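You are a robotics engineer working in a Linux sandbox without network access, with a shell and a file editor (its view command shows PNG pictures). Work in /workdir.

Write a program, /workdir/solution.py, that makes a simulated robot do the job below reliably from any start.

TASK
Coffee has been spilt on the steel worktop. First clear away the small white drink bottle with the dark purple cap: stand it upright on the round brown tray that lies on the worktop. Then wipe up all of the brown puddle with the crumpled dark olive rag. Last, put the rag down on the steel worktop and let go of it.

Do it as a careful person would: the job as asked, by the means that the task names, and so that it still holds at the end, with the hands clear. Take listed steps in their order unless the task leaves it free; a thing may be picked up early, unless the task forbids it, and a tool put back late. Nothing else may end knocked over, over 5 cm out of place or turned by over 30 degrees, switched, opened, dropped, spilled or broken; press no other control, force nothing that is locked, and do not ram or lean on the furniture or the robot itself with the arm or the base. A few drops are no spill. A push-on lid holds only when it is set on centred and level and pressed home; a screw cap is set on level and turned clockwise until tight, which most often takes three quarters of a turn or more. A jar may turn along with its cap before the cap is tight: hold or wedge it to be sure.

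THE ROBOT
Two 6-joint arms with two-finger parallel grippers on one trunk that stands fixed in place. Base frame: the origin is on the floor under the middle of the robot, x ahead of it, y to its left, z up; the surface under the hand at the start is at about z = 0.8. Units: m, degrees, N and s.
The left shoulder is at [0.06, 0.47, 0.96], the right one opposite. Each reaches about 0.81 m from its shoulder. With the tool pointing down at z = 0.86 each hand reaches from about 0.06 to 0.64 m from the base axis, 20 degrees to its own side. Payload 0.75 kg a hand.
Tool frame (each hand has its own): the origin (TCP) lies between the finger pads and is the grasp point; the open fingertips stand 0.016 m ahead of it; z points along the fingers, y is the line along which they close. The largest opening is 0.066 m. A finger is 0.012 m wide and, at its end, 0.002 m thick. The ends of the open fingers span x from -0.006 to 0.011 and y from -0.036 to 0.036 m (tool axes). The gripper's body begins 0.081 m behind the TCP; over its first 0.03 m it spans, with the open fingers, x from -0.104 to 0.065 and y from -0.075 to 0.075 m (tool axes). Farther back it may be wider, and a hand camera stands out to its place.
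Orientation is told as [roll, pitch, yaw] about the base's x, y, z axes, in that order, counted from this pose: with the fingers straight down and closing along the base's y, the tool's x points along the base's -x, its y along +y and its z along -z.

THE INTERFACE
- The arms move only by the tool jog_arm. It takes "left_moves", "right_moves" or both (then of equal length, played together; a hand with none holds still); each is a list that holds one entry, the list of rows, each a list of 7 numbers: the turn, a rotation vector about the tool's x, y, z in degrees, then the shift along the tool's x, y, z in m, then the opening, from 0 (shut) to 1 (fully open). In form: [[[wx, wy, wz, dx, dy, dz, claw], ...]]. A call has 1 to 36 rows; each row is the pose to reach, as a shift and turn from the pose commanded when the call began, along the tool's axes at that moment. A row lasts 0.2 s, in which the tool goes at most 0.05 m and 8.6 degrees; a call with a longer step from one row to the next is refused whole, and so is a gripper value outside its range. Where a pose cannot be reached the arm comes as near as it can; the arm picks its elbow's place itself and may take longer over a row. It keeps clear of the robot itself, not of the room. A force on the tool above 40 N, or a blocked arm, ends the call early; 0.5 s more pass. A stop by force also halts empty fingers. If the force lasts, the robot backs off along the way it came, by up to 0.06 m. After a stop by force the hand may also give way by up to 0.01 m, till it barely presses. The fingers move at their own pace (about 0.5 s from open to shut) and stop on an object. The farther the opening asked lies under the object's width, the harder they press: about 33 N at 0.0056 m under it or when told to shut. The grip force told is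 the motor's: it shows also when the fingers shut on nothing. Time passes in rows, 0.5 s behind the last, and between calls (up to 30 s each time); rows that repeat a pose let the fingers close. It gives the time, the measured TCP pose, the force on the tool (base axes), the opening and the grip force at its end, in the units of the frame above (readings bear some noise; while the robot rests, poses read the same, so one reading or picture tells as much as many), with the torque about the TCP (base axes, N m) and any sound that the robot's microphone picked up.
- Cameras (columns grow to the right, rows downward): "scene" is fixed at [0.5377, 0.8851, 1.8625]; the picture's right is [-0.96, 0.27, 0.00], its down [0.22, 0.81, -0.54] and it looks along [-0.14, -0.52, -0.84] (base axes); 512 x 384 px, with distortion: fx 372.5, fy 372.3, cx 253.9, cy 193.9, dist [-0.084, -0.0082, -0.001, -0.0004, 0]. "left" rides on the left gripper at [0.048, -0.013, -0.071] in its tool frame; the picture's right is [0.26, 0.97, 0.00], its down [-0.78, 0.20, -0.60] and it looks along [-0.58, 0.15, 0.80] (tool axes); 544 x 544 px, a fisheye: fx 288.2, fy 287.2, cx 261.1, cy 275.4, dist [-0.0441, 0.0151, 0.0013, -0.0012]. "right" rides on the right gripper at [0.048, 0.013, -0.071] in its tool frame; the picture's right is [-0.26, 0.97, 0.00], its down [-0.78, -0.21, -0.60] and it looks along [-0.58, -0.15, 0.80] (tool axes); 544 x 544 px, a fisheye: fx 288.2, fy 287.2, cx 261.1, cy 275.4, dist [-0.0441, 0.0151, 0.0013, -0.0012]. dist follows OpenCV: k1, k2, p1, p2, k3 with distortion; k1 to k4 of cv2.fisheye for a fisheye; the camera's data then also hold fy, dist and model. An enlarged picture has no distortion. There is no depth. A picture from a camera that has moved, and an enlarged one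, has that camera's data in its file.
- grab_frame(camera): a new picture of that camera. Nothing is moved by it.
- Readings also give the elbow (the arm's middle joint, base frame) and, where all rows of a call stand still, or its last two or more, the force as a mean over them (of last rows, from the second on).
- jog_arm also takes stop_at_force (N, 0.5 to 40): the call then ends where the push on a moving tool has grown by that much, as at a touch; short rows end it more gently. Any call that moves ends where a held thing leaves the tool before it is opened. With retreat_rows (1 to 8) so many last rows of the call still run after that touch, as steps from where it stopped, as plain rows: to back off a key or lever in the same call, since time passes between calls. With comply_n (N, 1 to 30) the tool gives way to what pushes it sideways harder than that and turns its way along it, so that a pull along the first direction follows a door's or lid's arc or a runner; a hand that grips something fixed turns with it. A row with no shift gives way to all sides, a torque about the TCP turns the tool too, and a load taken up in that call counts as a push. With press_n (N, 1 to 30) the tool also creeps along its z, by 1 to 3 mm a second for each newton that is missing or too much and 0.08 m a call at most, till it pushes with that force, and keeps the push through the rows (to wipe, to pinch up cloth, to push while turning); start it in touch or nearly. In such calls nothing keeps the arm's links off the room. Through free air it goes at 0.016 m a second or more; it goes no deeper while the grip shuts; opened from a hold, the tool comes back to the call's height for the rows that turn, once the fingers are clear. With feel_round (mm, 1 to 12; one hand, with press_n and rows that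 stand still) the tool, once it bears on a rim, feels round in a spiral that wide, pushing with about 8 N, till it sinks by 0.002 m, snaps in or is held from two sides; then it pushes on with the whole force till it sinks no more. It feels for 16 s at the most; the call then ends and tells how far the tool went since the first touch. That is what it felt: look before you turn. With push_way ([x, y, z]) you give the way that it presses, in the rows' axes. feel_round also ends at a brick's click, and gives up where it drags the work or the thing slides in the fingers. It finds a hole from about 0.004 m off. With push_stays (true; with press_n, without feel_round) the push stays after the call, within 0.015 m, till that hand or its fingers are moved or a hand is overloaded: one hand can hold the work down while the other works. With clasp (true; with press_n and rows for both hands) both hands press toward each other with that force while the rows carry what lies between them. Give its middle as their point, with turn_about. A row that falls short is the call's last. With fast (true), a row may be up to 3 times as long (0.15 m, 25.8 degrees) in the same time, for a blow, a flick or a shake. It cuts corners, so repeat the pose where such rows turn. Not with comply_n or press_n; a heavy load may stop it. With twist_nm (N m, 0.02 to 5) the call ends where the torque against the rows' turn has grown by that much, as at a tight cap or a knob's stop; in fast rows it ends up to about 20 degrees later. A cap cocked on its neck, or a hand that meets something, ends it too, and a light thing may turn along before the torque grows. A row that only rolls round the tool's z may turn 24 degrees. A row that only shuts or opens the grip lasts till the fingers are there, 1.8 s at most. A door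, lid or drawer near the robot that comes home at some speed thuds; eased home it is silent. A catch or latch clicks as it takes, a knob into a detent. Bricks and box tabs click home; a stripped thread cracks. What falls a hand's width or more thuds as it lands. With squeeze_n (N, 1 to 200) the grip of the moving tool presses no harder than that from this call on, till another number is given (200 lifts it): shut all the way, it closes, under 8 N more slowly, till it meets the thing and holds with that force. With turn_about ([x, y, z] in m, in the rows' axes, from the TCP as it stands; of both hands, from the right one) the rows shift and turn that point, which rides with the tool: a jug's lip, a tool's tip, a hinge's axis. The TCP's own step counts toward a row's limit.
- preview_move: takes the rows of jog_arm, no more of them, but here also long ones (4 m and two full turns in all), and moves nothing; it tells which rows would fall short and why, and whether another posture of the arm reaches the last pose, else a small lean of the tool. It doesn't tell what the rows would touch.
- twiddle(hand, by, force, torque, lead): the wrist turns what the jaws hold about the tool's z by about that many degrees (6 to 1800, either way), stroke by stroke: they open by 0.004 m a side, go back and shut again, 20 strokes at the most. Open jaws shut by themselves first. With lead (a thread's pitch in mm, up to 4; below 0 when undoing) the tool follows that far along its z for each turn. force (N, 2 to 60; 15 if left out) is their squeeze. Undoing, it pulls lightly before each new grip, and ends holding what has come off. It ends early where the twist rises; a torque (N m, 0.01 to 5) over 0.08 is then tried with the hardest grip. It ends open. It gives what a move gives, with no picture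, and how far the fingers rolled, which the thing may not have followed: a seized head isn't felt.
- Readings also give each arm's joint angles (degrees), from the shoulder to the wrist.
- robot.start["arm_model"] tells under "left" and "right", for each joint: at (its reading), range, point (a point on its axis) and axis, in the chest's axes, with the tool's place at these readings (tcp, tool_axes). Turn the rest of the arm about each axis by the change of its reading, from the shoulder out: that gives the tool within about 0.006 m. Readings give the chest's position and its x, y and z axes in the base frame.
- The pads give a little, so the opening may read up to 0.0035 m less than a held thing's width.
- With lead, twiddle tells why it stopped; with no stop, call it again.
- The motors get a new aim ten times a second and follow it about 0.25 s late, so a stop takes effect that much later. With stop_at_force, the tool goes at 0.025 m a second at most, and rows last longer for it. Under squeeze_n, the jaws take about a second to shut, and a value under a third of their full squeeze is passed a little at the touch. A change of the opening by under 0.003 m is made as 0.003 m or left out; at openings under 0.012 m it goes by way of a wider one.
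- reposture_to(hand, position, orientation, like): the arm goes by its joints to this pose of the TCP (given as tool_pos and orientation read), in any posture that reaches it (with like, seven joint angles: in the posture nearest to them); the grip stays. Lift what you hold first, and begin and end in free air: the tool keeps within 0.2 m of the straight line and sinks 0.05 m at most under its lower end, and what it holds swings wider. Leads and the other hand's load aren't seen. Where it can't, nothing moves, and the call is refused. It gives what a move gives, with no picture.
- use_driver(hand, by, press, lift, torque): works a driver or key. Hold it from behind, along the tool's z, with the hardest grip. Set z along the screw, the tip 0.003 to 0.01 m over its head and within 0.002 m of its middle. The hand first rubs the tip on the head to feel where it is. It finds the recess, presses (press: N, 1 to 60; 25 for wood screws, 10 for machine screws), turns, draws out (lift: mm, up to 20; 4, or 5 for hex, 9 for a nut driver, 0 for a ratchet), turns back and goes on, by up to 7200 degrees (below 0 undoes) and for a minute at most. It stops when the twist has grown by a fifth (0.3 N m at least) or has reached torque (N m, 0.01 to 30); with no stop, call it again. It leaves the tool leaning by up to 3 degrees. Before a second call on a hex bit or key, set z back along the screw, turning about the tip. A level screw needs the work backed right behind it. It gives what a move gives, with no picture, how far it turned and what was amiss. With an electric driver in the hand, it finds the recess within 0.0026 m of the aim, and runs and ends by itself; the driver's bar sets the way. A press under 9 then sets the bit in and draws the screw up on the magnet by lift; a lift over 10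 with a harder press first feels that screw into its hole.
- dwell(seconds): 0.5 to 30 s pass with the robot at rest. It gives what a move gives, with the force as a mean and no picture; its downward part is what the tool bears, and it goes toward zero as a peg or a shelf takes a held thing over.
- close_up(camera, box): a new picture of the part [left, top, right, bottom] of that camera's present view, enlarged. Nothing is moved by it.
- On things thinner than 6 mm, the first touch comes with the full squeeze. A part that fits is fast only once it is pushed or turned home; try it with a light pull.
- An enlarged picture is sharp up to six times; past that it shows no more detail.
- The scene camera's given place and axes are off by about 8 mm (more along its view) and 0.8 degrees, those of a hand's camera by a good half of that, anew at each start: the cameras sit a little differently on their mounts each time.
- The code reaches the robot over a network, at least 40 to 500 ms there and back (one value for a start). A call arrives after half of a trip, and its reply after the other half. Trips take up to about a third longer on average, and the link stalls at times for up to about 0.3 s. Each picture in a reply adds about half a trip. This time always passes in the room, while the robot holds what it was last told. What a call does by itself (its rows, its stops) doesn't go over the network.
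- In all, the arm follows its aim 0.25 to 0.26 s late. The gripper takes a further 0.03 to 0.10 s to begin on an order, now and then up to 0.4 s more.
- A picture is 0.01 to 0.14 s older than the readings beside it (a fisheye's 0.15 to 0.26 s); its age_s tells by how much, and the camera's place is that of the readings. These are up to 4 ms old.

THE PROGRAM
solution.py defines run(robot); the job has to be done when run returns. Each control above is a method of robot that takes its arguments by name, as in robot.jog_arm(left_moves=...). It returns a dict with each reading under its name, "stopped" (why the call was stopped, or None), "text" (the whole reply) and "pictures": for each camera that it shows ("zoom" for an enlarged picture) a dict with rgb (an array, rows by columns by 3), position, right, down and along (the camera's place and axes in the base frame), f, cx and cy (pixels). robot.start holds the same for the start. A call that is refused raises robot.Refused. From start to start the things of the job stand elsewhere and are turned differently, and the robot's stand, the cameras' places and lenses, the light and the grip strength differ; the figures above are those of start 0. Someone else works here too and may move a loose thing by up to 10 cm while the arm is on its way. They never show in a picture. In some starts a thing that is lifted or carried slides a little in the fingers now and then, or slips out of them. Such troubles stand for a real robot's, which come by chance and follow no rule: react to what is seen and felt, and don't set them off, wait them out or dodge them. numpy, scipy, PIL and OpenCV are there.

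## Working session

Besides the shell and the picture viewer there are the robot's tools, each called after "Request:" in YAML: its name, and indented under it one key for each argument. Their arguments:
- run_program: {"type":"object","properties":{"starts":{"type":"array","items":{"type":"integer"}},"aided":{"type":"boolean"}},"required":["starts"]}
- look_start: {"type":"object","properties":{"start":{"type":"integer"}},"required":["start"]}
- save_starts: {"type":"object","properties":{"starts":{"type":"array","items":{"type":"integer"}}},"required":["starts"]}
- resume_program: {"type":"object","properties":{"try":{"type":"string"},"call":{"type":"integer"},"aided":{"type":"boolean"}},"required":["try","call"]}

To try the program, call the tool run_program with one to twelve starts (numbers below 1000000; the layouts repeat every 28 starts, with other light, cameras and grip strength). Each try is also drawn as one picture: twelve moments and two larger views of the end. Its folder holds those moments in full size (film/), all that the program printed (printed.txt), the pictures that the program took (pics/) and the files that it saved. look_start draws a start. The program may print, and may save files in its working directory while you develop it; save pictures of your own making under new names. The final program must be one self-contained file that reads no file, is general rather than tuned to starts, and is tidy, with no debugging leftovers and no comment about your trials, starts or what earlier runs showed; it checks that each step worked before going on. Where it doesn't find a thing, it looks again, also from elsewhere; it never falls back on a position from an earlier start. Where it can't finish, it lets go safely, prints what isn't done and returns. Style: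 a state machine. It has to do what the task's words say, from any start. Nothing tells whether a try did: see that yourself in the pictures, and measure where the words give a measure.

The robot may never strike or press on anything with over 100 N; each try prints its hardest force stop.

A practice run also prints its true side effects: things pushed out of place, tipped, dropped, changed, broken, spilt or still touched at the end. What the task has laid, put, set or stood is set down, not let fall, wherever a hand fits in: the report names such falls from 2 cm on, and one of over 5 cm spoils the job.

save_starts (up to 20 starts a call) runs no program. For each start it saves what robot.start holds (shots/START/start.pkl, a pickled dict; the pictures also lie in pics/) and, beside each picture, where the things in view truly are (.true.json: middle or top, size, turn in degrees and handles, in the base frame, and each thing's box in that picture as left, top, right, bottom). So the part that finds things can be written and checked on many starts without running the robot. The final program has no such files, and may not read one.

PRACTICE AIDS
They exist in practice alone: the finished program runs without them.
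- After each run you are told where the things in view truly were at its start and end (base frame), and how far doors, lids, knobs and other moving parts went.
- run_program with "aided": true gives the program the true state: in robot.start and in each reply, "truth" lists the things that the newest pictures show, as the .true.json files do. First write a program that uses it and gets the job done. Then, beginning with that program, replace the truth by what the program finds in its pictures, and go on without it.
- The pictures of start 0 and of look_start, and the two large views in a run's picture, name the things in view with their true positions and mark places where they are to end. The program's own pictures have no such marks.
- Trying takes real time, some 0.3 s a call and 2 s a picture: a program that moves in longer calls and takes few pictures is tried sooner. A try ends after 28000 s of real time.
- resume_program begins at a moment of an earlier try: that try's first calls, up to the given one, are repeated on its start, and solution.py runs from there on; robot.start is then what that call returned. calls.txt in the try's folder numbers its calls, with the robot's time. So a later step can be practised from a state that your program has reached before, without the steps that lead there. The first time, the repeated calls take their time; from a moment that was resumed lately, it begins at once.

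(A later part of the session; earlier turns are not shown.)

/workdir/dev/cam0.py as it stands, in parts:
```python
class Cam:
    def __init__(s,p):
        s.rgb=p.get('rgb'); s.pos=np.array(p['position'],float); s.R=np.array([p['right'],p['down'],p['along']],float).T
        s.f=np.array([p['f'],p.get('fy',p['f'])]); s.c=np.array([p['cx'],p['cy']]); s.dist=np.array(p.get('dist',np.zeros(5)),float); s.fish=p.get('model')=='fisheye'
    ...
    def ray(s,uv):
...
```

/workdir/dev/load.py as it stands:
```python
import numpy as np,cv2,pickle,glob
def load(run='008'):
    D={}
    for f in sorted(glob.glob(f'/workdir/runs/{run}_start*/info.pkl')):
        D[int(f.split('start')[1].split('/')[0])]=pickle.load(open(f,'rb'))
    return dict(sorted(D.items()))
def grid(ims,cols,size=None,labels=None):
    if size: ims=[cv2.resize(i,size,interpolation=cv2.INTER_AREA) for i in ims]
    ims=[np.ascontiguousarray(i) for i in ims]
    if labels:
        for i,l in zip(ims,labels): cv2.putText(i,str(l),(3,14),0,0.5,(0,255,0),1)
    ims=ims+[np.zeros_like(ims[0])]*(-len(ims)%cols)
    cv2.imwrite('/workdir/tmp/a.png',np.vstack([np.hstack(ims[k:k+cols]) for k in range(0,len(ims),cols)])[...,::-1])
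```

View /workdir/tmp/a.png

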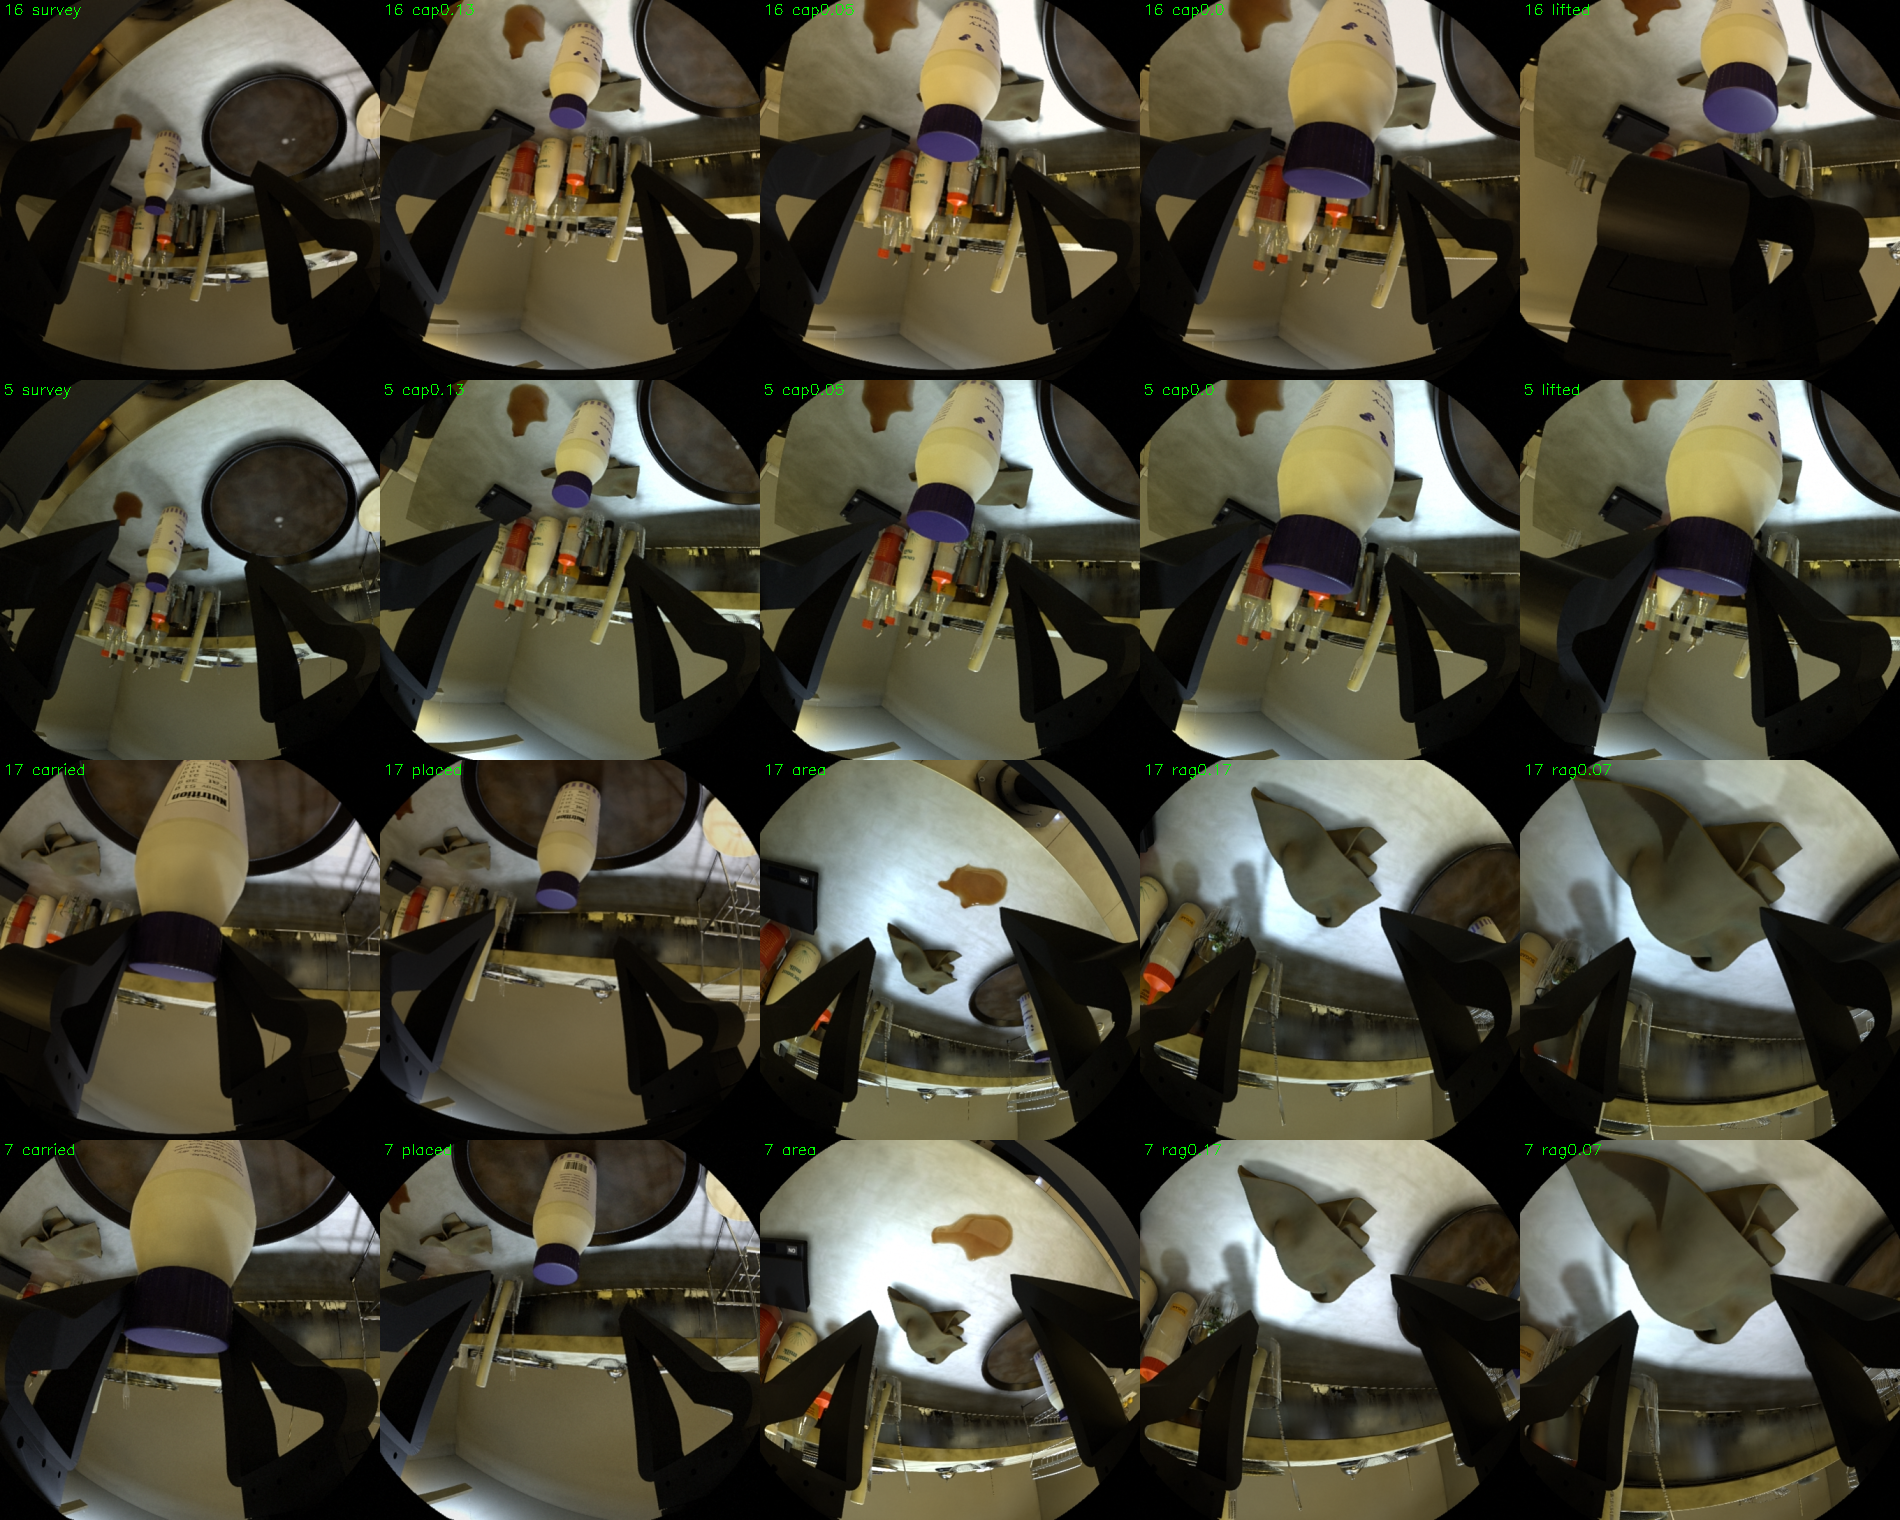

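```bash
cd /workdir; mkdir -p src; cat > src/10_head.py <<'E'
"""Stand the drink bottle on the tray, wipe up the coffee with the rag, put the rag down.

The job is a state machine (class Job): every state does one step, checks its result and
names the next state. Lengths are in metres and angles in degrees, in the base frame.
"""
import cv2
import numpy as np
from scipy import ndimage
from scipy.optimize import least_squares
from scipy.spatial.transform import Rotation

# The worktop and the things of the job.
TOP_Z = 0.8
WORK_X, WORK_Y = (0.15, 0.80), (-0.45, 0.50)    # the part of the room that is searched
CAP_RADIUS, CAP_HEIGHT = 0.0198, 0.021
CAP_ABOVE_FOOT = 0.18                           # middle of the cap over the bottle's foot
BOTTLE_RADIUS = 0.0315
TRAY_RADIUS, TRAY_RIM, TRAY_FLOOR = 0.178, 0.024, 0.005

# The robot.
SHOULDER = {"left": np.array([0.06, 0.47, 0.96]), "right": np.array([0.06, -0.47, 0.96])}
WRIST_TO_TCP, WRIST_REACH = 0.2, 0.585
TIP_AHEAD = 0.016                               # fingertips ahead of the TCP
TOOL_DOWN = np.diag([-1.0, 1.0, -1.0])
UP = np.array([0.0, 0.0, 1.0])


def unit(v):
    return v / np.linalg.norm(v, axis=-1, keepdims=True)


def at_height(point, z):
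    return np.array([point[0], point[1], z])


def flat_distance(a, b):
    return float(np.hypot(a[0] - b[0], a[1] - b[1]))


def across(axis):
    """Two unit vectors square to the axis and to each other."""
    u = unit(np.cross(axis, np.eye(3)[np.argmin(np.abs(axis))]))
    return u, np.cross(axis, u)


def circle(count):
    angles = np.linspace(0, 2 * np.pi, count, endpoint=False)
    return np.stack([np.cos(angles), np.sin(angles)], -1)


E
cat > src/20_vision.py <<'E'
# ---------------------------------------------------------------- pictures

class View:
    """A picture with its camera: maps between pixels and the base frame."""

    # What the open fingers and the gripper hide in the right hand's picture, as directions
    # (pixels from the lens centre over the focal length). The left hand's is its mirror image.
    GRIPPER = np.array([(-1.2, 0.08), (-0.68, 0.06), (-0.33, -0.20), (-0.24, -0.16), (-0.30, 0.80),
                        (0.58, 0.66), (0.36, 0.05), (0.22, -0.34), (0.62, -0.28), (1.2, -0.22),
                        (1.2, 1.2), (-1.2, 1.2)])

    def __init__(self, picture, camera):
        self.camera = camera
        self.rgb = np.ascontiguousarray(picture["rgb"])
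        self.position = np.array(picture["position"], float)
        self.axes = np.array([picture["right"], picture["down"], picture["along"]], float).T
        self.focal = np.array([picture["f"], picture.get("fy", picture["f"])])
        self.centre = np.array([picture["cx"], picture["cy"]])
        self.dist = np.array(picture.get("dist", np.zeros(5)), float)
        self.fisheye = picture.get("model") == "fisheye"

    def _fisheye_gain(self, angle):
        return np.polyval([*self.dist[::-1], 1.0], angle ** 2)

    def _distort(self, xy):
        k1, k2, p1, p2, k3 = self.dist
        x, y = xy[..., 0], xy[..., 1]
        r2 = x * x + y * y
        gain = 1 + r2 * (k1 + r2 * (k2 + r2 * k3))
        return np.stack([x * gain + 2 * p1 * x * y + p2 * (r2 + 2 * x * x),
                         y * gain + p1 * (r2 + 2 * y * y) + 2 * p2 * x * y], -1)

    def project(self, points):
        """Pixels of points; what the lens can't see lands far outside the picture."""
        q = (np.asarray(points, float) - self.position) @ self.axes
        off_axis = np.hypot(q[..., 0], q[..., 1]) + 1e-12
        angle = np.arctan2(off_axis, q[..., 2])
        if self.fisheye:
            xy = q[..., :2] * (angle * self._fisheye_gain(angle) / off_axis)[..., None]
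        else:
            xy = self._distort(q[..., :2] / np.maximum(q[..., 2:], 1e-3))
        return np.where((angle < 1.02)[..., None], xy * self.focal + self.centre, -1e4)

    def rays(self, pixels):
        xy = (np.asarray(pixels, float) - self.centre) / self.focal
        if self.fisheye:
            radius = np.linalg.norm(xy, axis=-1, keepdims=True) + 1e-12
            angle = radius
            for _ in range(8):
                angle = radius / self._fisheye_gain(angle)
            q = np.concatenate([xy * np.sin(angle) / radius, np.cos(angle)], -1)
        else:
            ideal = xy
            for _ in range(10):
                ideal = ideal + xy - self._distort(ideal)
            q = np.concatenate([ideal, np.ones_like(ideal[..., :1])], -1)
        return unit(q @ self.axes.T)

    def on_plane(self, ray, z):
        return self.position + ray * (z - self.position[2]) / min(ray[2], -0.02)

    def clear_pixels(self):
        """Mask of the pixels that show the room rather than the camera's own hand."""
        mask = np.ones(self.rgb.shape[:2], np.uint8)
        if self.fisheye:
            outline = self.GRIPPER * [1 if self.camera == "right" else -1, 1]
            cv2.fillPoly(mask, [np.int32(outline * self.focal + self.centre)], 0)
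        return mask

    def log_colour(self, blur):
        return np.log(cv2.GaussianBlur(self.rgb.astype(np.float32), (0, 0), blur) + 8)


class TopView:
    """A picture redrawn as seen from above, true to scale in the plane at height z."""

    def __init__(self, view, z, cell, x_range=WORK_X, y_range=WORK_Y):
        self.cell = cell
        x, y = np.meshgrid(np.arange(*x_range, cell), np.arange(*y_range, cell), indexing="ij")
        self.xy = np.stack([x, y], -1)
        pixels = view.project(np.stack([x, y, np.full_like(x, z)], -1)).astype(np.float32)
        self.colour = cv2.remap(view.log_colour(0.8), pixels, None, cv2.INTER_LINEAR)
        clear = cv2.remap(view.clear_pixels(), pixels, None, cv2.INTER_NEAREST)
        self.seen = cv2.erode(clear, np.ones((3, 3), np.uint8)) > 0
        red, green, blue = np.moveaxis(self.colour, -1, 0)
        self.light = (red + green + blue) / 3
        self.redness, self.yellowness = red - green, green - blue

    def distance_to(self, point):
        return np.linalg.norm(self.xy - np.asarray(point)[:2], axis=-1)

    def disc(self, radius):
        size = 2 * int(round(radius / self.cell)) + 1
        return cv2.getStructuringElement(cv2.MORPH_ELLIPSE, (size, size))

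    def morph(self, mask, operation, radius):
        return cv2.morphologyEx(mask.astype(np.uint8), operation, self.disc(radius)) > 0

    def patches(self, mask, least_area):
        labels, count = ndimage.label(mask)
        sizes = np.bincount(labels.ravel()) * self.cell ** 2
        return [ndimage.binary_fill_holes(labels == k)
                for k in range(1, count + 1) if sizes[k] >= least_area]

    def surroundings(self, patch, near, far):
        return self.morph(patch, cv2.MORPH_DILATE, far) & ~self.morph(patch, cv2.MORPH_DILATE, near)


# ---------------------------------------------------------------- finding things

def purple_outlines(view):
    """The outline of each purple patch in the picture, as rays."""
    red, green, blue = np.moveaxis(view.log_colour(1.1), -1, 0)
    purple = (blue - green > 0.07) & (blue + red - 2 * green > 0.17) & (red - blue < 0.12)
    purple = cv2.morphologyEx(purple.astype(np.uint8), cv2.MORPH_CLOSE, np.ones((3, 3), np.uint8))
    outlines = []
    for contour in cv2.findContours(purple, cv2.RETR_EXTERNAL, cv2.CHAIN_APPROX_NONE)[0]:
        if cv2.contourArea(contour) < 30:
            continue
        patch = cv2.drawContours(np.zeros_like(purple), [contour], -1, 1, cv2.FILLED)
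        size = int(cv2.distanceTransform(patch, cv2.DIST_L2, 3).max() / 2) * 2 + 1
        patch = cv2.morphologyEx(patch, cv2.MORPH_OPEN,
                                 cv2.getStructuringElement(cv2.MORPH_ELLIPSE, (size // 2 | 1,) * 2))
        pieces = cv2.findContours(patch, cv2.RETR_EXTERNAL, cv2.CHAIN_APPROX_NONE)[0]
        if pieces:
            outlines.append(view.rays(max(pieces, key=cv2.contourArea)[:, 0]))
    return outlines


def fit_cap(view, outline, axis=UP):
    """Middle of the cap whose silhouette fits the outline, and the misfit relative to its radius."""
    sight = unit(outline.mean(0))
    plane = np.array(across(sight))
    ways = circle(24)

    def extent(rays):
        return ((rays @ plane.T) / (rays @ sight)[:, None] @ ways.T).max(0)

    seen = extent(outline)
    rim = CAP_RADIUS * circle(48) @ np.array(across(axis))
    shape = np.vstack([rim + axis * CAP_HEIGHT / 2, rim - axis * CAP_HEIGHT / 2])
    fit = least_squares(lambda c: (extent(shape + c) - seen) / seen.mean(),
                        sight * CAP_RADIUS / seen.mean(), loss="soft_l1", f_scale=0.04)
    return view.position + fit.x, float(np.sqrt(np.mean(fit.fun ** 2)))


def whiteness(view, points):
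    """The share of the points that show something much lighter than the cap, and not strongly coloured."""
    pixels = np.round(view.project(points)).astype(int)
    inside = np.all((pixels >= 0) & (pixels < view.rgb.shape[1::-1]), axis=1)
    colours = view.rgb[pixels[inside, 1], pixels[inside, 0]].astype(float)
    if len(colours) == 0:
        return 0.0
    return float(np.mean((colours[:, 1] > 45) & (colours.min(1) > 0.35 * colours.max(1))))


def find_cap(view):
    """Middle of the upright bottle's cap, or None. Near the camera it comes from the cap's
    apparent size, farther off from the height at which a standing bottle has its cap."""
    best, least = None, 1.0
    for outline in purple_outlines(view):
        cap, misfit = fit_cap(view, outline)
        distance = np.linalg.norm(cap - view.position)
        standing = view.on_plane(unit(cap - view.position), TOP_Z + CAP_ABOVE_FOOT)
        if distance < 0.22:
            wrongness = abs(cap[2] - standing[2]) / 0.05
        else:
            cap = standing
            wrongness = abs(np.log(np.linalg.norm(cap - view.position) / distance)) / 0.45
        wrongness = max(wrongness, misfit / 0.16)
        body = cap - np.linspace(0.035, 0.06, 6)[:, None] * UP
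        in_reach = WORK_X[0] < cap[0] < WORK_X[1] and WORK_Y[0] < cap[1] < WORK_Y[1]
        if in_reach and wrongness < least and whiteness(view, body) > 0.6:
            best, least = cap, wrongness
    return best


def find_tray(view):
    """Middle of the tray (a dark disc of known size with lighter steel round it), or None."""
    top = TopView(view, TOP_Z + TRAY_RIM / 2, 0.005, (WORK_X[0] - 0.1, WORK_X[1] + 0.2),
                  (WORK_Y[0] - 0.1, WORK_Y[1] + 0.2))
    light = np.where(top.seen, top.light, np.nan)
    votes = np.zeros(light.shape)
    ways = circle(72)
    for way in ways:
        inner, outer = (ndimage.shift(light, -np.round(way * radius / top.cell), order=0, cval=np.nan)
                        for radius in (TRAY_RADIUS - 0.012, TRAY_RADIUS + 0.02))
        votes += np.nan_to_num(np.clip((outer - inner) / 0.6, -0.5, 1))
    votes = ndimage.gaussian_filter(votes / len(ways), 1.5)
    peak = np.unravel_index(np.argmax(votes), votes.shape)
    return at_height(top.xy[peak], TOP_Z + TRAY_FLOOR) if votes[peak] > 0.4 else None


E
cat > dev/t_cap.py <<'E'
exec(open('/workdir/dev/load.py').read())
exec(open('/workdir/src/10_head.py').read()); exec(open('/workdir/src/20_vision.py').read())
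import time
np.set_printoptions(precision=1,suppress=True,linewidth=200)
D=load()
for s in D:
    out=f'{s:3d}'
    for tag,c,p,t,r in D[s]:
        if tag.startswith('rag') or (tag=='area' and c!='scene'): continue
        b=[x for x in t if 'yog' in x['name']][0]; tc=np.array(b['centre'])+[0,0,0.087]
        v=View(p,c); cap=find_cap(v)
        out+=f' {tag[:6]}{c[0]}:'+('None' if cap is None else ','.join('%d'%round(x) for x in (cap-tc)*1000))
    print(out)
for s in D:
    out=f'{s:3d}'
    for tag,c,p,t,r in D[s]:
        if tag in('lifted','carried') and c=='left':
            v=View(p,c); o=max(purple_outlines(v),key=len); cap,mis=fit_cap(v,o)
            R=Rotation.from_euler('xyz',r['left_orientation'],degrees=True).as_matrix()@TOOL_DOWN
            out+=f' {tag} {R.T@(cap-r["left_tool_pos"])*1000} {mis:.3f}'
    for tag,c,p,t,r in D[s]:
        if tag in('survey','carried','area','placed'):
            tt=np.array([x for x in t if 'tray' in x['name']][0]['centre']); tr=find_tray(View(p,c))
            out+=f' {tag[:3]}{c[0]}:'+('None' if tr is None else ','.join('%d'%round(x) for x in (tr-tt)[:2]*1000))
    print(out)
import json
out=''
for i in range(40):
    s=pickle.load(open(f'/workdir/shots/{i}/start.pkl','rb')); t=json.load(open(f'/workdir/shots/{i}/pics/000_scene.true.json'))['things']
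    tc=np.array([x for x in t if 'yog' in x['name']][0]['centre'])+[0,0,0.087]; tt=np.array([x for x in t if 'tray' in x['name']][0]['centre'])
    out+=f'{i}:'
    for c in ('scene','left','right'):
        v=View(s['pictures'][c],c); cap=find_cap(v); tr=find_tray(v)
        out+=' '+('-' if cap is None else '%d'%(1000*flat_distance(cap,tc)))+'/'+('-' if tr is None else '%d'%(1000*flat_distance(tr,tt)))
    out+=' | '
print(out)
E
time python3 dev/t_cap.py
```

```text
  1 surveys:-25,-16,0 surveyl:-27,2,0 cap0.1l:-1,6,0 cap0.0l:5,-1,-6 cap0.0l:5,0,-3 liftedl:4,-2,-4 carriel:None carries:-26,-71,-35 placedl:17,-9,-18 areas:-20,-19,-5
  5 surveys:4,6,0 surveyl:1,-4,0 cap0.1l:3,1,0 cap0.0l:1,-3,-4 cap0.0l:-1,-4,-3 liftedl:3,-3,-4 carriel:3,0,-2 carries:-28,19,-40 placedl:6,-5,-5 areas:-8,7,-5
  7 surveys:2,1,0 surveyl:2,-19,0 cap0.1l:-7,-7,0 cap0.0l:-6,-1,0 cap0.0l:-5,1,-1 liftedl:-4,0,-2 carriel:-2,-2,-1 carries:-19,-43,-35 placedl:-4,-4,0 areas:-2,-6,-5
 10 surveys:7,11,0 surveyl:-15,14,0 cap0.1l:-1,3,0 cap0.0l:5,-2,-5 cap0.0l:6,-3,-8 liftedl:5,-4,-6 carriel:5,-2,-4 carries:None placedl:3,0,-4 areas:5,-1,-5
 12 surveys:-16,-14,0 surveyl:21,-28,0 cap0.1l:13,-21,0 cap0.0l:5,-14,2 cap0.0l:4,-13,1 liftedl:7,-13,2 carriel:None carries:-39,30,-45 placedl:12,-7,6 areas:-20,-7,-5
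 13 surveys:2,16,0 surveyl:-1,-23,0 cap0.1l:14,-21,0 cap0.0l:14,-15,-3 cap0.0l:13,-10,-3 liftedl:11,-12,-1 carriel:14,-1,1 carries:28,123,-49 placedl:17,-7,2 areas:5,34,-5
 15 surveys:1,-23,0 surveyl:-6,26,0 cap0.1l:-5,13,0 cap0.0l:10,-1,-13 cap0.0l:None liftedl:None carriel:None carries:None placedl:None areas:-3,-22,-5
 16 surveys:-2,-10,0 surveyl:9,0,0 cap0.1l:8,0,0 cap0.0l:11,-3,-7 cap0.0l:9,-4,-12 liftedl:9,0,-11 carriel:None carries:-1,-9,0
 17 surveys:-4,-4,0 surveyl:26,-19,0 cap0.1l:14,-20,0 cap0.0l:7,-15,-2 cap0.0l:5,-14,-1 liftedl:7,-14,0 carriel:9,-9,1 carries:29,39,-35 placedl:11,-9,4 areas:-2,-2,-5
 21 surveys:16,4,0 surveyl:5,-13,0 cap0.1l:6,-12,0 cap0.0l:7,-6,3 cap0.0l:7,-3,3 liftedl:None carriel:None carries:-36,39,-53 placedl:16,-7,-1 areas:9,6,-5
 24 surveys:5,-8,0 surveyl:2,-22,0 cap0.1l:8,-14,0 cap0.0l:4,-12,-3 cap0.0l:5,-13,-2 liftedl:None carriel:None carries:-19,71,-47 placedl:18,-13,1 areas:-2,-7,-5
 27 surveys:1,-29,0 surveyl:-14,34,0 cap0.1l:-7,27,0 cap0.0l:11,16,-11 cap0.0l:12,16,-8 liftedl:7,13,-8 carriel:None carries:None placedl:7,9,-18 areas:-5,-30,-5
  1 lifted [ 3.1 -3.4  5.1] 0.085 carried [-9.4 -3.4 13.5] 0.221 surs:-25,-10 surl:30,-5 carl:None cars:-25,-10 plal:None arer:None ares:-25,-10
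  5 lifted [0.  1.9 6.3] 0.031 carried [0.4 1.4 4.8] 0.021 surs:-5,10 surl:None carl:None cars:-5,10 plal:None arer:0,-5 ares:-5,10
  7 lifted [ 5.7 -1.7  0.1] 0.054 carried [ 6.1 -3.5 -1.8] 0.033 surs:0,-5 surl:-20,-15 carl:None cars:0,-5 plal:None arer:None ares:-5,-5
 10 lifted [ 0.2 -0.8  8.9] 0.022 carried [ 2.4 -1.4  5.4] 0.019 surs:1,8 surl:-4,8 carl:None cars:1,8 plal:None arer:None ares:1,8
 12 lifted [-6.6  2.9  6.6] 0.035 carried [-8.6  1.   6.7] 0.177 surs:-20,-10 surl:25,-15 carl:None cars:-25,-10 plal:35,-15 arer:None ares:-20,-10
 13 lifted [-6.5  4.7 10.2] 0.018 carried [-5.8  4.   9.5] 0.024 surs:0,20 surl:0,-30 carl:None cars:0,20 plal:35,-20 arer:None ares:5,20
 15 lifted [-64.3  44.5  95.7] 0.152 carried [-171.4  113.7  230.8] 0.241 surs:-5,-20 surl:-5,15 carl:None cars:0,-15 plal:None arer:None ares:-5,-20
 16 lifted [34.2 15.4 47.6] 0.100 carried [ 257.2 -720.1  874.6] 0.202 surs:-10,1 surl:10,1 carl:5,6 cars:-5,1
 17 lifted [-8.1 -0.6  7.7] 0.060 carried [-6.8 -1.9  5.4] 0.031 surs:-10,-5 surl:20,-10 carl:None cars:-10,-5 plal:None arer:None ares:-10,-10
 21 lifted [-7.8  1.7  4.3] 0.147 carried [-15.5   2.7   8.4] 0.174 surs:5,10 surl:-15,-15 carl:None cars:10,10 plal:None arer:None ares:5,10
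 24 lifted [-14.    1.9   8.6] 0.167 carried [-33.    1.8  19.2] 0.285 surs:-2,-4 surl:23,-14 carl:None cars:-2,-4 plal:None arer:None ares:-2,-9
 27 lifted [12.3  5.6  1.3] 0.033 carried [-5.  11.3 13.4] 0.273 surs:-4,-31 surl:-44,29 carl:None cars:-4,-26 plal:None arer:None ares:-4,-31
0: -/7 -/20 -/- | 1: 30/26 -/22 -/- | 2: 8/5 -/11 13/- | 3: 5/11 -/18 15/- | 4: -/7 -/15 -/- | 5: 6/11 -/31 8/- | 6: 13/15 -/18 -/- | 7: 1/4 -/21 -/- | 8: 1/7 -/- -/- | 9: 21/20 25/18 8/- | 10: 13/8 -/9 3/- | 11: 6/9 -/4 30/- | 12: 20/22 -/24 24/- | 13: 16/20 -/25 -/- | 14: 35/32 -/14 -/- | 15: 23/20 -/15 -/- | 16: 9/10 -/7 4/- | 17: 5/14 -/31 -/- | 18: 30/25 -/25 39/- | 19: 48/30 -/- 9/- | 20: 11/7 -/20 -/- | 21: 16/11 -/20 -/- | 22: 32/20 -/24 3/- | 23: 14/11 -/24 8/- | 24: 8/4 -/- -/- | 25: 5/4 -/39 16/- | 26: 14/15 -/- -/- | 27: 29/31 -/32 1/- | 28: 20/25 -/21 -/- | 29: 7/11 -/18 -/- | 30: 22/33 -/18 -/- | 31: -/7 -/19 17/- | 32: -/22 -/26 -/- | 33: 11/15 -/4 -/- | 34: 35/24 -/25 -/- | 35: 19/25 -/11 26/- | 36: 32/26 -/- -/- | 37: 54/40 -/29 -/- | 38: 6/5 -/9 -/- | 39: 25/20 -/4 -/- | 
real	0m17.856s
user	0m16.561s
sys	0m1.265s
```

```bash
cd /workdir && ls -la . src dev && cat src/10_head.py src/20_vision.py
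```

```text
.:
total 48
drwxr-xr-x  9 agent agent 4096 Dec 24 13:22 .
drwxr-xr-x 22 root  root  4096 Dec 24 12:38 ..
drwxr-xr-x  2 agent agent 4096 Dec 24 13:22 dev
drwxr-xr-x  2 agent agent 4096 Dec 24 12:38 pics
drwxr-xr-x 19 agent agent 4096 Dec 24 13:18 runs
drwxr-xr-x 42 agent agent 4096 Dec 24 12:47 shots
-rw-r--r--  1 agent agent  876 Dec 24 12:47 show.py
-rw-r--r--  1 agent agent 6793 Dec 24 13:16 solution.py
drwxr-xr-x  2 agent agent 4096 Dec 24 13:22 src
drwxr-xr-x  3 agent agent 4096 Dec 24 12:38 start0
drwxr-xr-x  2 agent agent 4096 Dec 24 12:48 tmp

dev:
total 60
drwxr-xr-x 2 agent agent 4096 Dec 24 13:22 .
drwxr-xr-x 9 agent agent 4096 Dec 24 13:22 ..
-rw-r--r-- 1 agent agent 2131 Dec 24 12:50 base0.py
-rw-r--r-- 1 agent agent 2266 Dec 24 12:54 cam0.py
-rw-r--r-- 1 agent agent  916 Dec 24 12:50 e1.py
-rw-r--r-- 1 agent agent 1120 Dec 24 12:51 e2.py
-rw-r--r-- 1 agent agent  853 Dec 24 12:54 e3.py
-rw-r--r-- 1 agent agent  941 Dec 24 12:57 e4.py
-rw-r--r-- 1 agent agent  890 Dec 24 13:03 e5.py
-rw-r--r-- 1 agent agent 2396 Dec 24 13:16 e6.py
-rw-r--r-- 1 agent agent  686 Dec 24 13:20 load.py
-rw-r--r-- 1 agent agent  850 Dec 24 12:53 mont.py
-rw-r--r-- 1 agent agent  663 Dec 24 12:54 o1.py
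-rw-r--r-- 1 agent agent 1083 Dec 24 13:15 st1.py
-rw-r--r-- 1 agent agent 1893 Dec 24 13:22 t_cap.py

src:
total 24
drwxr-xr-x 2 agent agent 4096 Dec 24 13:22 .
drwxr-xr-x 9 agent agent 4096 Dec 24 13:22 ..
-rw-r--r-- 1 agent agent 1603 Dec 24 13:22 10_head.py
-rw-r--r-- 1 agent agent 9279 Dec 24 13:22 20_vision.py
"""Stand the drink bottle on the tray, wipe up the coffee with the rag, put the rag down.

The job is a state machine (class Job): every state does one step, checks its result and
names the next state. Lengths are in metres and angles in degrees, in the base frame.
"""
import cv2
import numpy as np
from scipy import ndimage
from scipy.optimize import least_squares
from scipy.spatial.transform import Rotation

# The worktop and the things of the job.
TOP_Z = 0.8
WORK_X, WORK_Y = (0.15, 0.80), (-0.45, 0.50)    # the part of the room that is searched
CAP_RADIUS, CAP_HEIGHT = 0.0198, 0.021
CAP_ABOVE_FOOT = 0.18                           # middle of the cap over the bottle's foot
BOTTLE_RADIUS = 0.0315
TRAY_RADIUS, TRAY_RIM, TRAY_FLOOR = 0.178, 0.024, 0.005

# The robot.
SHOULDER = {"left": np.array([0.06, 0.47, 0.96]), "right": np.array([0.06, -0.47, 0.96])}
WRIST_TO_TCP, WRIST_REACH = 0.2, 0.585
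TIP_AHEAD = 0.016                               # fingertips ahead of the TCP
TOOL_DOWN = np.diag([-1.0, 1.0, -1.0])
UP = np.array([0.0, 0.0, 1.0])


def unit(v):
    return v / np.linalg.norm(v, axis=-1, keepdims=True)


def at_height(point, z):
    return np.array([point[0], point[1], z])


def flat_distance(a, b):
    return float(np.hypot(a[0] - b[0], a[1] - b[1]))


def across(axis):
    """Two unit vectors square to the axis and to each other."""
    u = unit(np.cross(axis, np.eye(3)[np.argmin(np.abs(axis))]))
    return u, np.cross(axis, u)


def circle(count):
    angles = np.linspace(0, 2 * np.pi, count, endpoint=False)
    return np.stack([np.cos(angles), np.sin(angles)], -1)


# ---------------------------------------------------------------- pictures

class View:
    """A picture with its camera: maps between pixels and the base frame."""

    # What the open fingers and the gripper hide in the right hand's picture, as directions
    # (pixels from the lens centre over the focal length). The left hand's is its mirror image.
    GRIPPER = np.array([(-1.2, 0.08), (-0.68, 0.06), (-0.33, -0.20), (-0.24, -0.16), (-0.30, 0.80),
                        (0.58, 0.66), (0.36, 0.05), (0.22, -0.34), (0.62, -0.28), (1.2, -0.22),
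                        (1.2, 1.2), (-1.2, 1.2)])

    def __init__(self, picture, camera):
        self.camera = camera
        self.rgb = np.ascontiguousarray(picture["rgb"])
        self.position = np.array(picture["position"], float)
        self.axes = np.array([picture["right"], picture["down"], picture["along"]], float).T
        self.focal = np.array([picture["f"], picture.get("fy", picture["f"])])
        self.centre = np.array([picture["cx"], picture["cy"]])
        self.dist = np.array(picture.get("dist", np.zeros(5)), float)
        self.fisheye = picture.get("model") == "fisheye"

    def _fisheye_gain(self, angle):
        return np.polyval([*self.dist[::-1], 1.0], angle ** 2)

    def _distort(self, xy):
        k1, k2, p1, p2, k3 = self.dist
        x, y = xy[..., 0], xy[..., 1]
        r2 = x * x + y * y
        gain = 1 + r2 * (k1 + r2 * (k2 + r2 * k3))
        return np.stack([x * gain + 2 * p1 * x * y + p2 * (r2 + 2 * x * x),
                         y * gain + p1 * (r2 + 2 * y * y) + 2 * p2 * x * y], -1)

    def project(self, points):
        """Pixels of points; what the lens can't see lands far outside the picture."""
        q = (np.asarray(points, float) - self.position) @ self.axes
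        off_axis = np.hypot(q[..., 0], q[..., 1]) + 1e-12
        angle = np.arctan2(off_axis, q[..., 2])
        if self.fisheye:
            xy = q[..., :2] * (angle * self._fisheye_gain(angle) / off_axis)[..., None]
        else:
            xy = self._distort(q[..., :2] / np.maximum(q[..., 2:], 1e-3))
        return np.where((angle < 1.02)[..., None], xy * self.focal + self.centre, -1e4)

    def rays(self, pixels):
        xy = (np.asarray(pixels, float) - self.centre) / self.focal
        if self.fisheye:
            radius = np.linalg.norm(xy, axis=-1, keepdims=True) + 1e-12
            angle = radius
            for _ in range(8):
                angle = radius / self._fisheye_gain(angle)
            q = np.concatenate([xy * np.sin(angle) / radius, np.cos(angle)], -1)
        else:
            ideal = xy
            for _ in range(10):
                ideal = ideal + xy - self._distort(ideal)
            q = np.concatenate([ideal, np.ones_like(ideal[..., :1])], -1)
        return unit(q @ self.axes.T)

    def on_plane(self, ray, z):
        return self.position + ray * (z - self.position[2]) / min(ray[2], -0.02)

    def clear_pixels(self):
        """Mask of the pixels that show the room rather than the camera's own hand."""
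        mask = np.ones(self.rgb.shape[:2], np.uint8)
        if self.fisheye:
            outline = self.GRIPPER * [1 if self.camera == "right" else -1, 1]
            cv2.fillPoly(mask, [np.int32(outline * self.focal + self.centre)], 0)
        return mask

    def log_colour(self, blur):
        return np.log(cv2.GaussianBlur(self.rgb.astype(np.float32), (0, 0), blur) + 8)


class TopView:
    """A picture redrawn as seen from above, true to scale in the plane at height z."""

    def __init__(self, view, z, cell, x_range=WORK_X, y_range=WORK_Y):
        self.cell = cell
        x, y = np.meshgrid(np.arange(*x_range, cell), np.arange(*y_range, cell), indexing="ij")
        self.xy = np.stack([x, y], -1)
        pixels = view.project(np.stack([x, y, np.full_like(x, z)], -1)).astype(np.float32)
        self.colour = cv2.remap(view.log_colour(0.8), pixels, None, cv2.INTER_LINEAR)
        clear = cv2.remap(view.clear_pixels(), pixels, None, cv2.INTER_NEAREST)
        self.seen = cv2.erode(clear, np.ones((3, 3), np.uint8)) > 0
        red, green, blue = np.moveaxis(self.colour, -1, 0)
        self.light = (red + green + blue) / 3
        self.redness, self.yellowness = red - green, green - blue

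    def distance_to(self, point):
        return np.linalg.norm(self.xy - np.asarray(point)[:2], axis=-1)

    def disc(self, radius):
        size = 2 * int(round(radius / self.cell)) + 1
        return cv2.getStructuringElement(cv2.MORPH_ELLIPSE, (size, size))

    def morph(self, mask, operation, radius):
        return cv2.morphologyEx(mask.astype(np.uint8), operation, self.disc(radius)) > 0

    def patches(self, mask, least_area):
        labels, count = ndimage.label(mask)
        sizes = np.bincount(labels.ravel()) * self.cell ** 2
        return [ndimage.binary_fill_holes(labels == k)
                for k in range(1, count + 1) if sizes[k] >= least_area]

    def surroundings(self, patch, near, far):
        return self.morph(patch, cv2.MORPH_DILATE, far) & ~self.morph(patch, cv2.MORPH_DILATE, near)


# ---------------------------------------------------------------- finding things

def purple_outlines(view):
    """The outline of each purple patch in the picture, as rays."""
    red, green, blue = np.moveaxis(view.log_colour(1.1), -1, 0)
    purple = (blue - green > 0.07) & (blue + red - 2 * green > 0.17) & (red - blue < 0.12)
    purple = cv2.morphologyEx(purple.astype(np.uint8), cv2.MORPH_CLOSE, np.ones((3, 3), np.uint8))
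    outlines = []
    for contour in cv2.findContours(purple, cv2.RETR_EXTERNAL, cv2.CHAIN_APPROX_NONE)[0]:
        if cv2.contourArea(contour) < 30:
            continue
        patch = cv2.drawContours(np.zeros_like(purple), [contour], -1, 1, cv2.FILLED)
        size = int(cv2.distanceTransform(patch, cv2.DIST_L2, 3).max() / 2) * 2 + 1
        patch = cv2.morphologyEx(patch, cv2.MORPH_OPEN,
                                 cv2.getStructuringElement(cv2.MORPH_ELLIPSE, (size // 2 | 1,) * 2))
        pieces = cv2.findContours(patch, cv2.RETR_EXTERNAL, cv2.CHAIN_APPROX_NONE)[0]
        if pieces:
            outlines.append(view.rays(max(pieces, key=cv2.contourArea)[:, 0]))
    return outlines


def fit_cap(view, outline, axis=UP):
    """Middle of the cap whose silhouette fits the outline, and the misfit relative to its radius."""
    sight = unit(outline.mean(0))
    plane = np.array(across(sight))
    ways = circle(24)

    def extent(rays):
        return ((rays @ plane.T) / (rays @ sight)[:, None] @ ways.T).max(0)

    seen = extent(outline)
    rim = CAP_RADIUS * circle(48) @ np.array(across(axis))
    shape = np.vstack([rim + axis * CAP_HEIGHT / 2, rim - axis * CAP_HEIGHT / 2])
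    fit = least_squares(lambda c: (extent(shape + c) - seen) / seen.mean(),
                        sight * CAP_RADIUS / seen.mean(), loss="soft_l1", f_scale=0.04)
    return view.position + fit.x, float(np.sqrt(np.mean(fit.fun ** 2)))


def whiteness(view, points):
    """The share of the points that show something much lighter than the cap, and not strongly coloured."""
    pixels = np.round(view.project(points)).astype(int)
    inside = np.all((pixels >= 0) & (pixels < view.rgb.shape[1::-1]), axis=1)
    colours = view.rgb[pixels[inside, 1], pixels[inside, 0]].astype(float)
    if len(colours) == 0:
        return 0.0
    return float(np.mean((colours[:, 1] > 45) & (colours.min(1) > 0.35 * colours.max(1))))


def find_cap(view):
    """Middle of the upright bottle's cap, or None. Near the camera it comes from the cap's
    apparent size, farther off from the height at which a standing bottle has its cap."""
    best, least = None, 1.0
    for outline in purple_outlines(view):
        cap, misfit = fit_cap(view, outline)
        distance = np.linalg.norm(cap - view.position)
        standing = view.on_plane(unit(cap - view.position), TOP_Z + CAP_ABOVE_FOOT)
        if distance < 0.22:
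            wrongness = abs(cap[2] - standing[2]) / 0.05
        else:
            cap = standing
            wrongness = abs(np.log(np.linalg.norm(cap - view.position) / distance)) / 0.45
        wrongness = max(wrongness, misfit / 0.16)
        body = cap - np.linspace(0.035, 0.06, 6)[:, None] * UP
        in_reach = WORK_X[0] < cap[0] < WORK_X[1] and WORK_Y[0] < cap[1] < WORK_Y[1]
        if in_reach and wrongness < least and whiteness(view, body) > 0.6:
            best, least = cap, wrongness
    return best


def find_tray(view):
    """Middle of the tray (a dark disc of known size with lighter steel round it), or None."""
    top = TopView(view, TOP_Z + TRAY_RIM / 2, 0.005, (WORK_X[0] - 0.1, WORK_X[1] + 0.2),
                  (WORK_Y[0] - 0.1, WORK_Y[1] + 0.2))
    light = np.where(top.seen, top.light, np.nan)
    votes = np.zeros(light.shape)
    ways = circle(72)
    for way in ways:
        inner, outer = (ndimage.shift(light, -np.round(way * radius / top.cell), order=0, cval=np.nan)
                        for radius in (TRAY_RADIUS - 0.012, TRAY_RADIUS + 0.02))
        votes += np.nan_to_num(np.clip((outer - inner) / 0.6, -0.5, 1))
    votes = ndimage.gaussian_filter(votes / len(ways), 1.5)
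    peak = np.unravel_index(np.argmax(votes), votes.shape)
    return at_height(top.xy[peak], TOP_Z + TRAY_FLOOR) if votes[peak] > 0.4 else None
```

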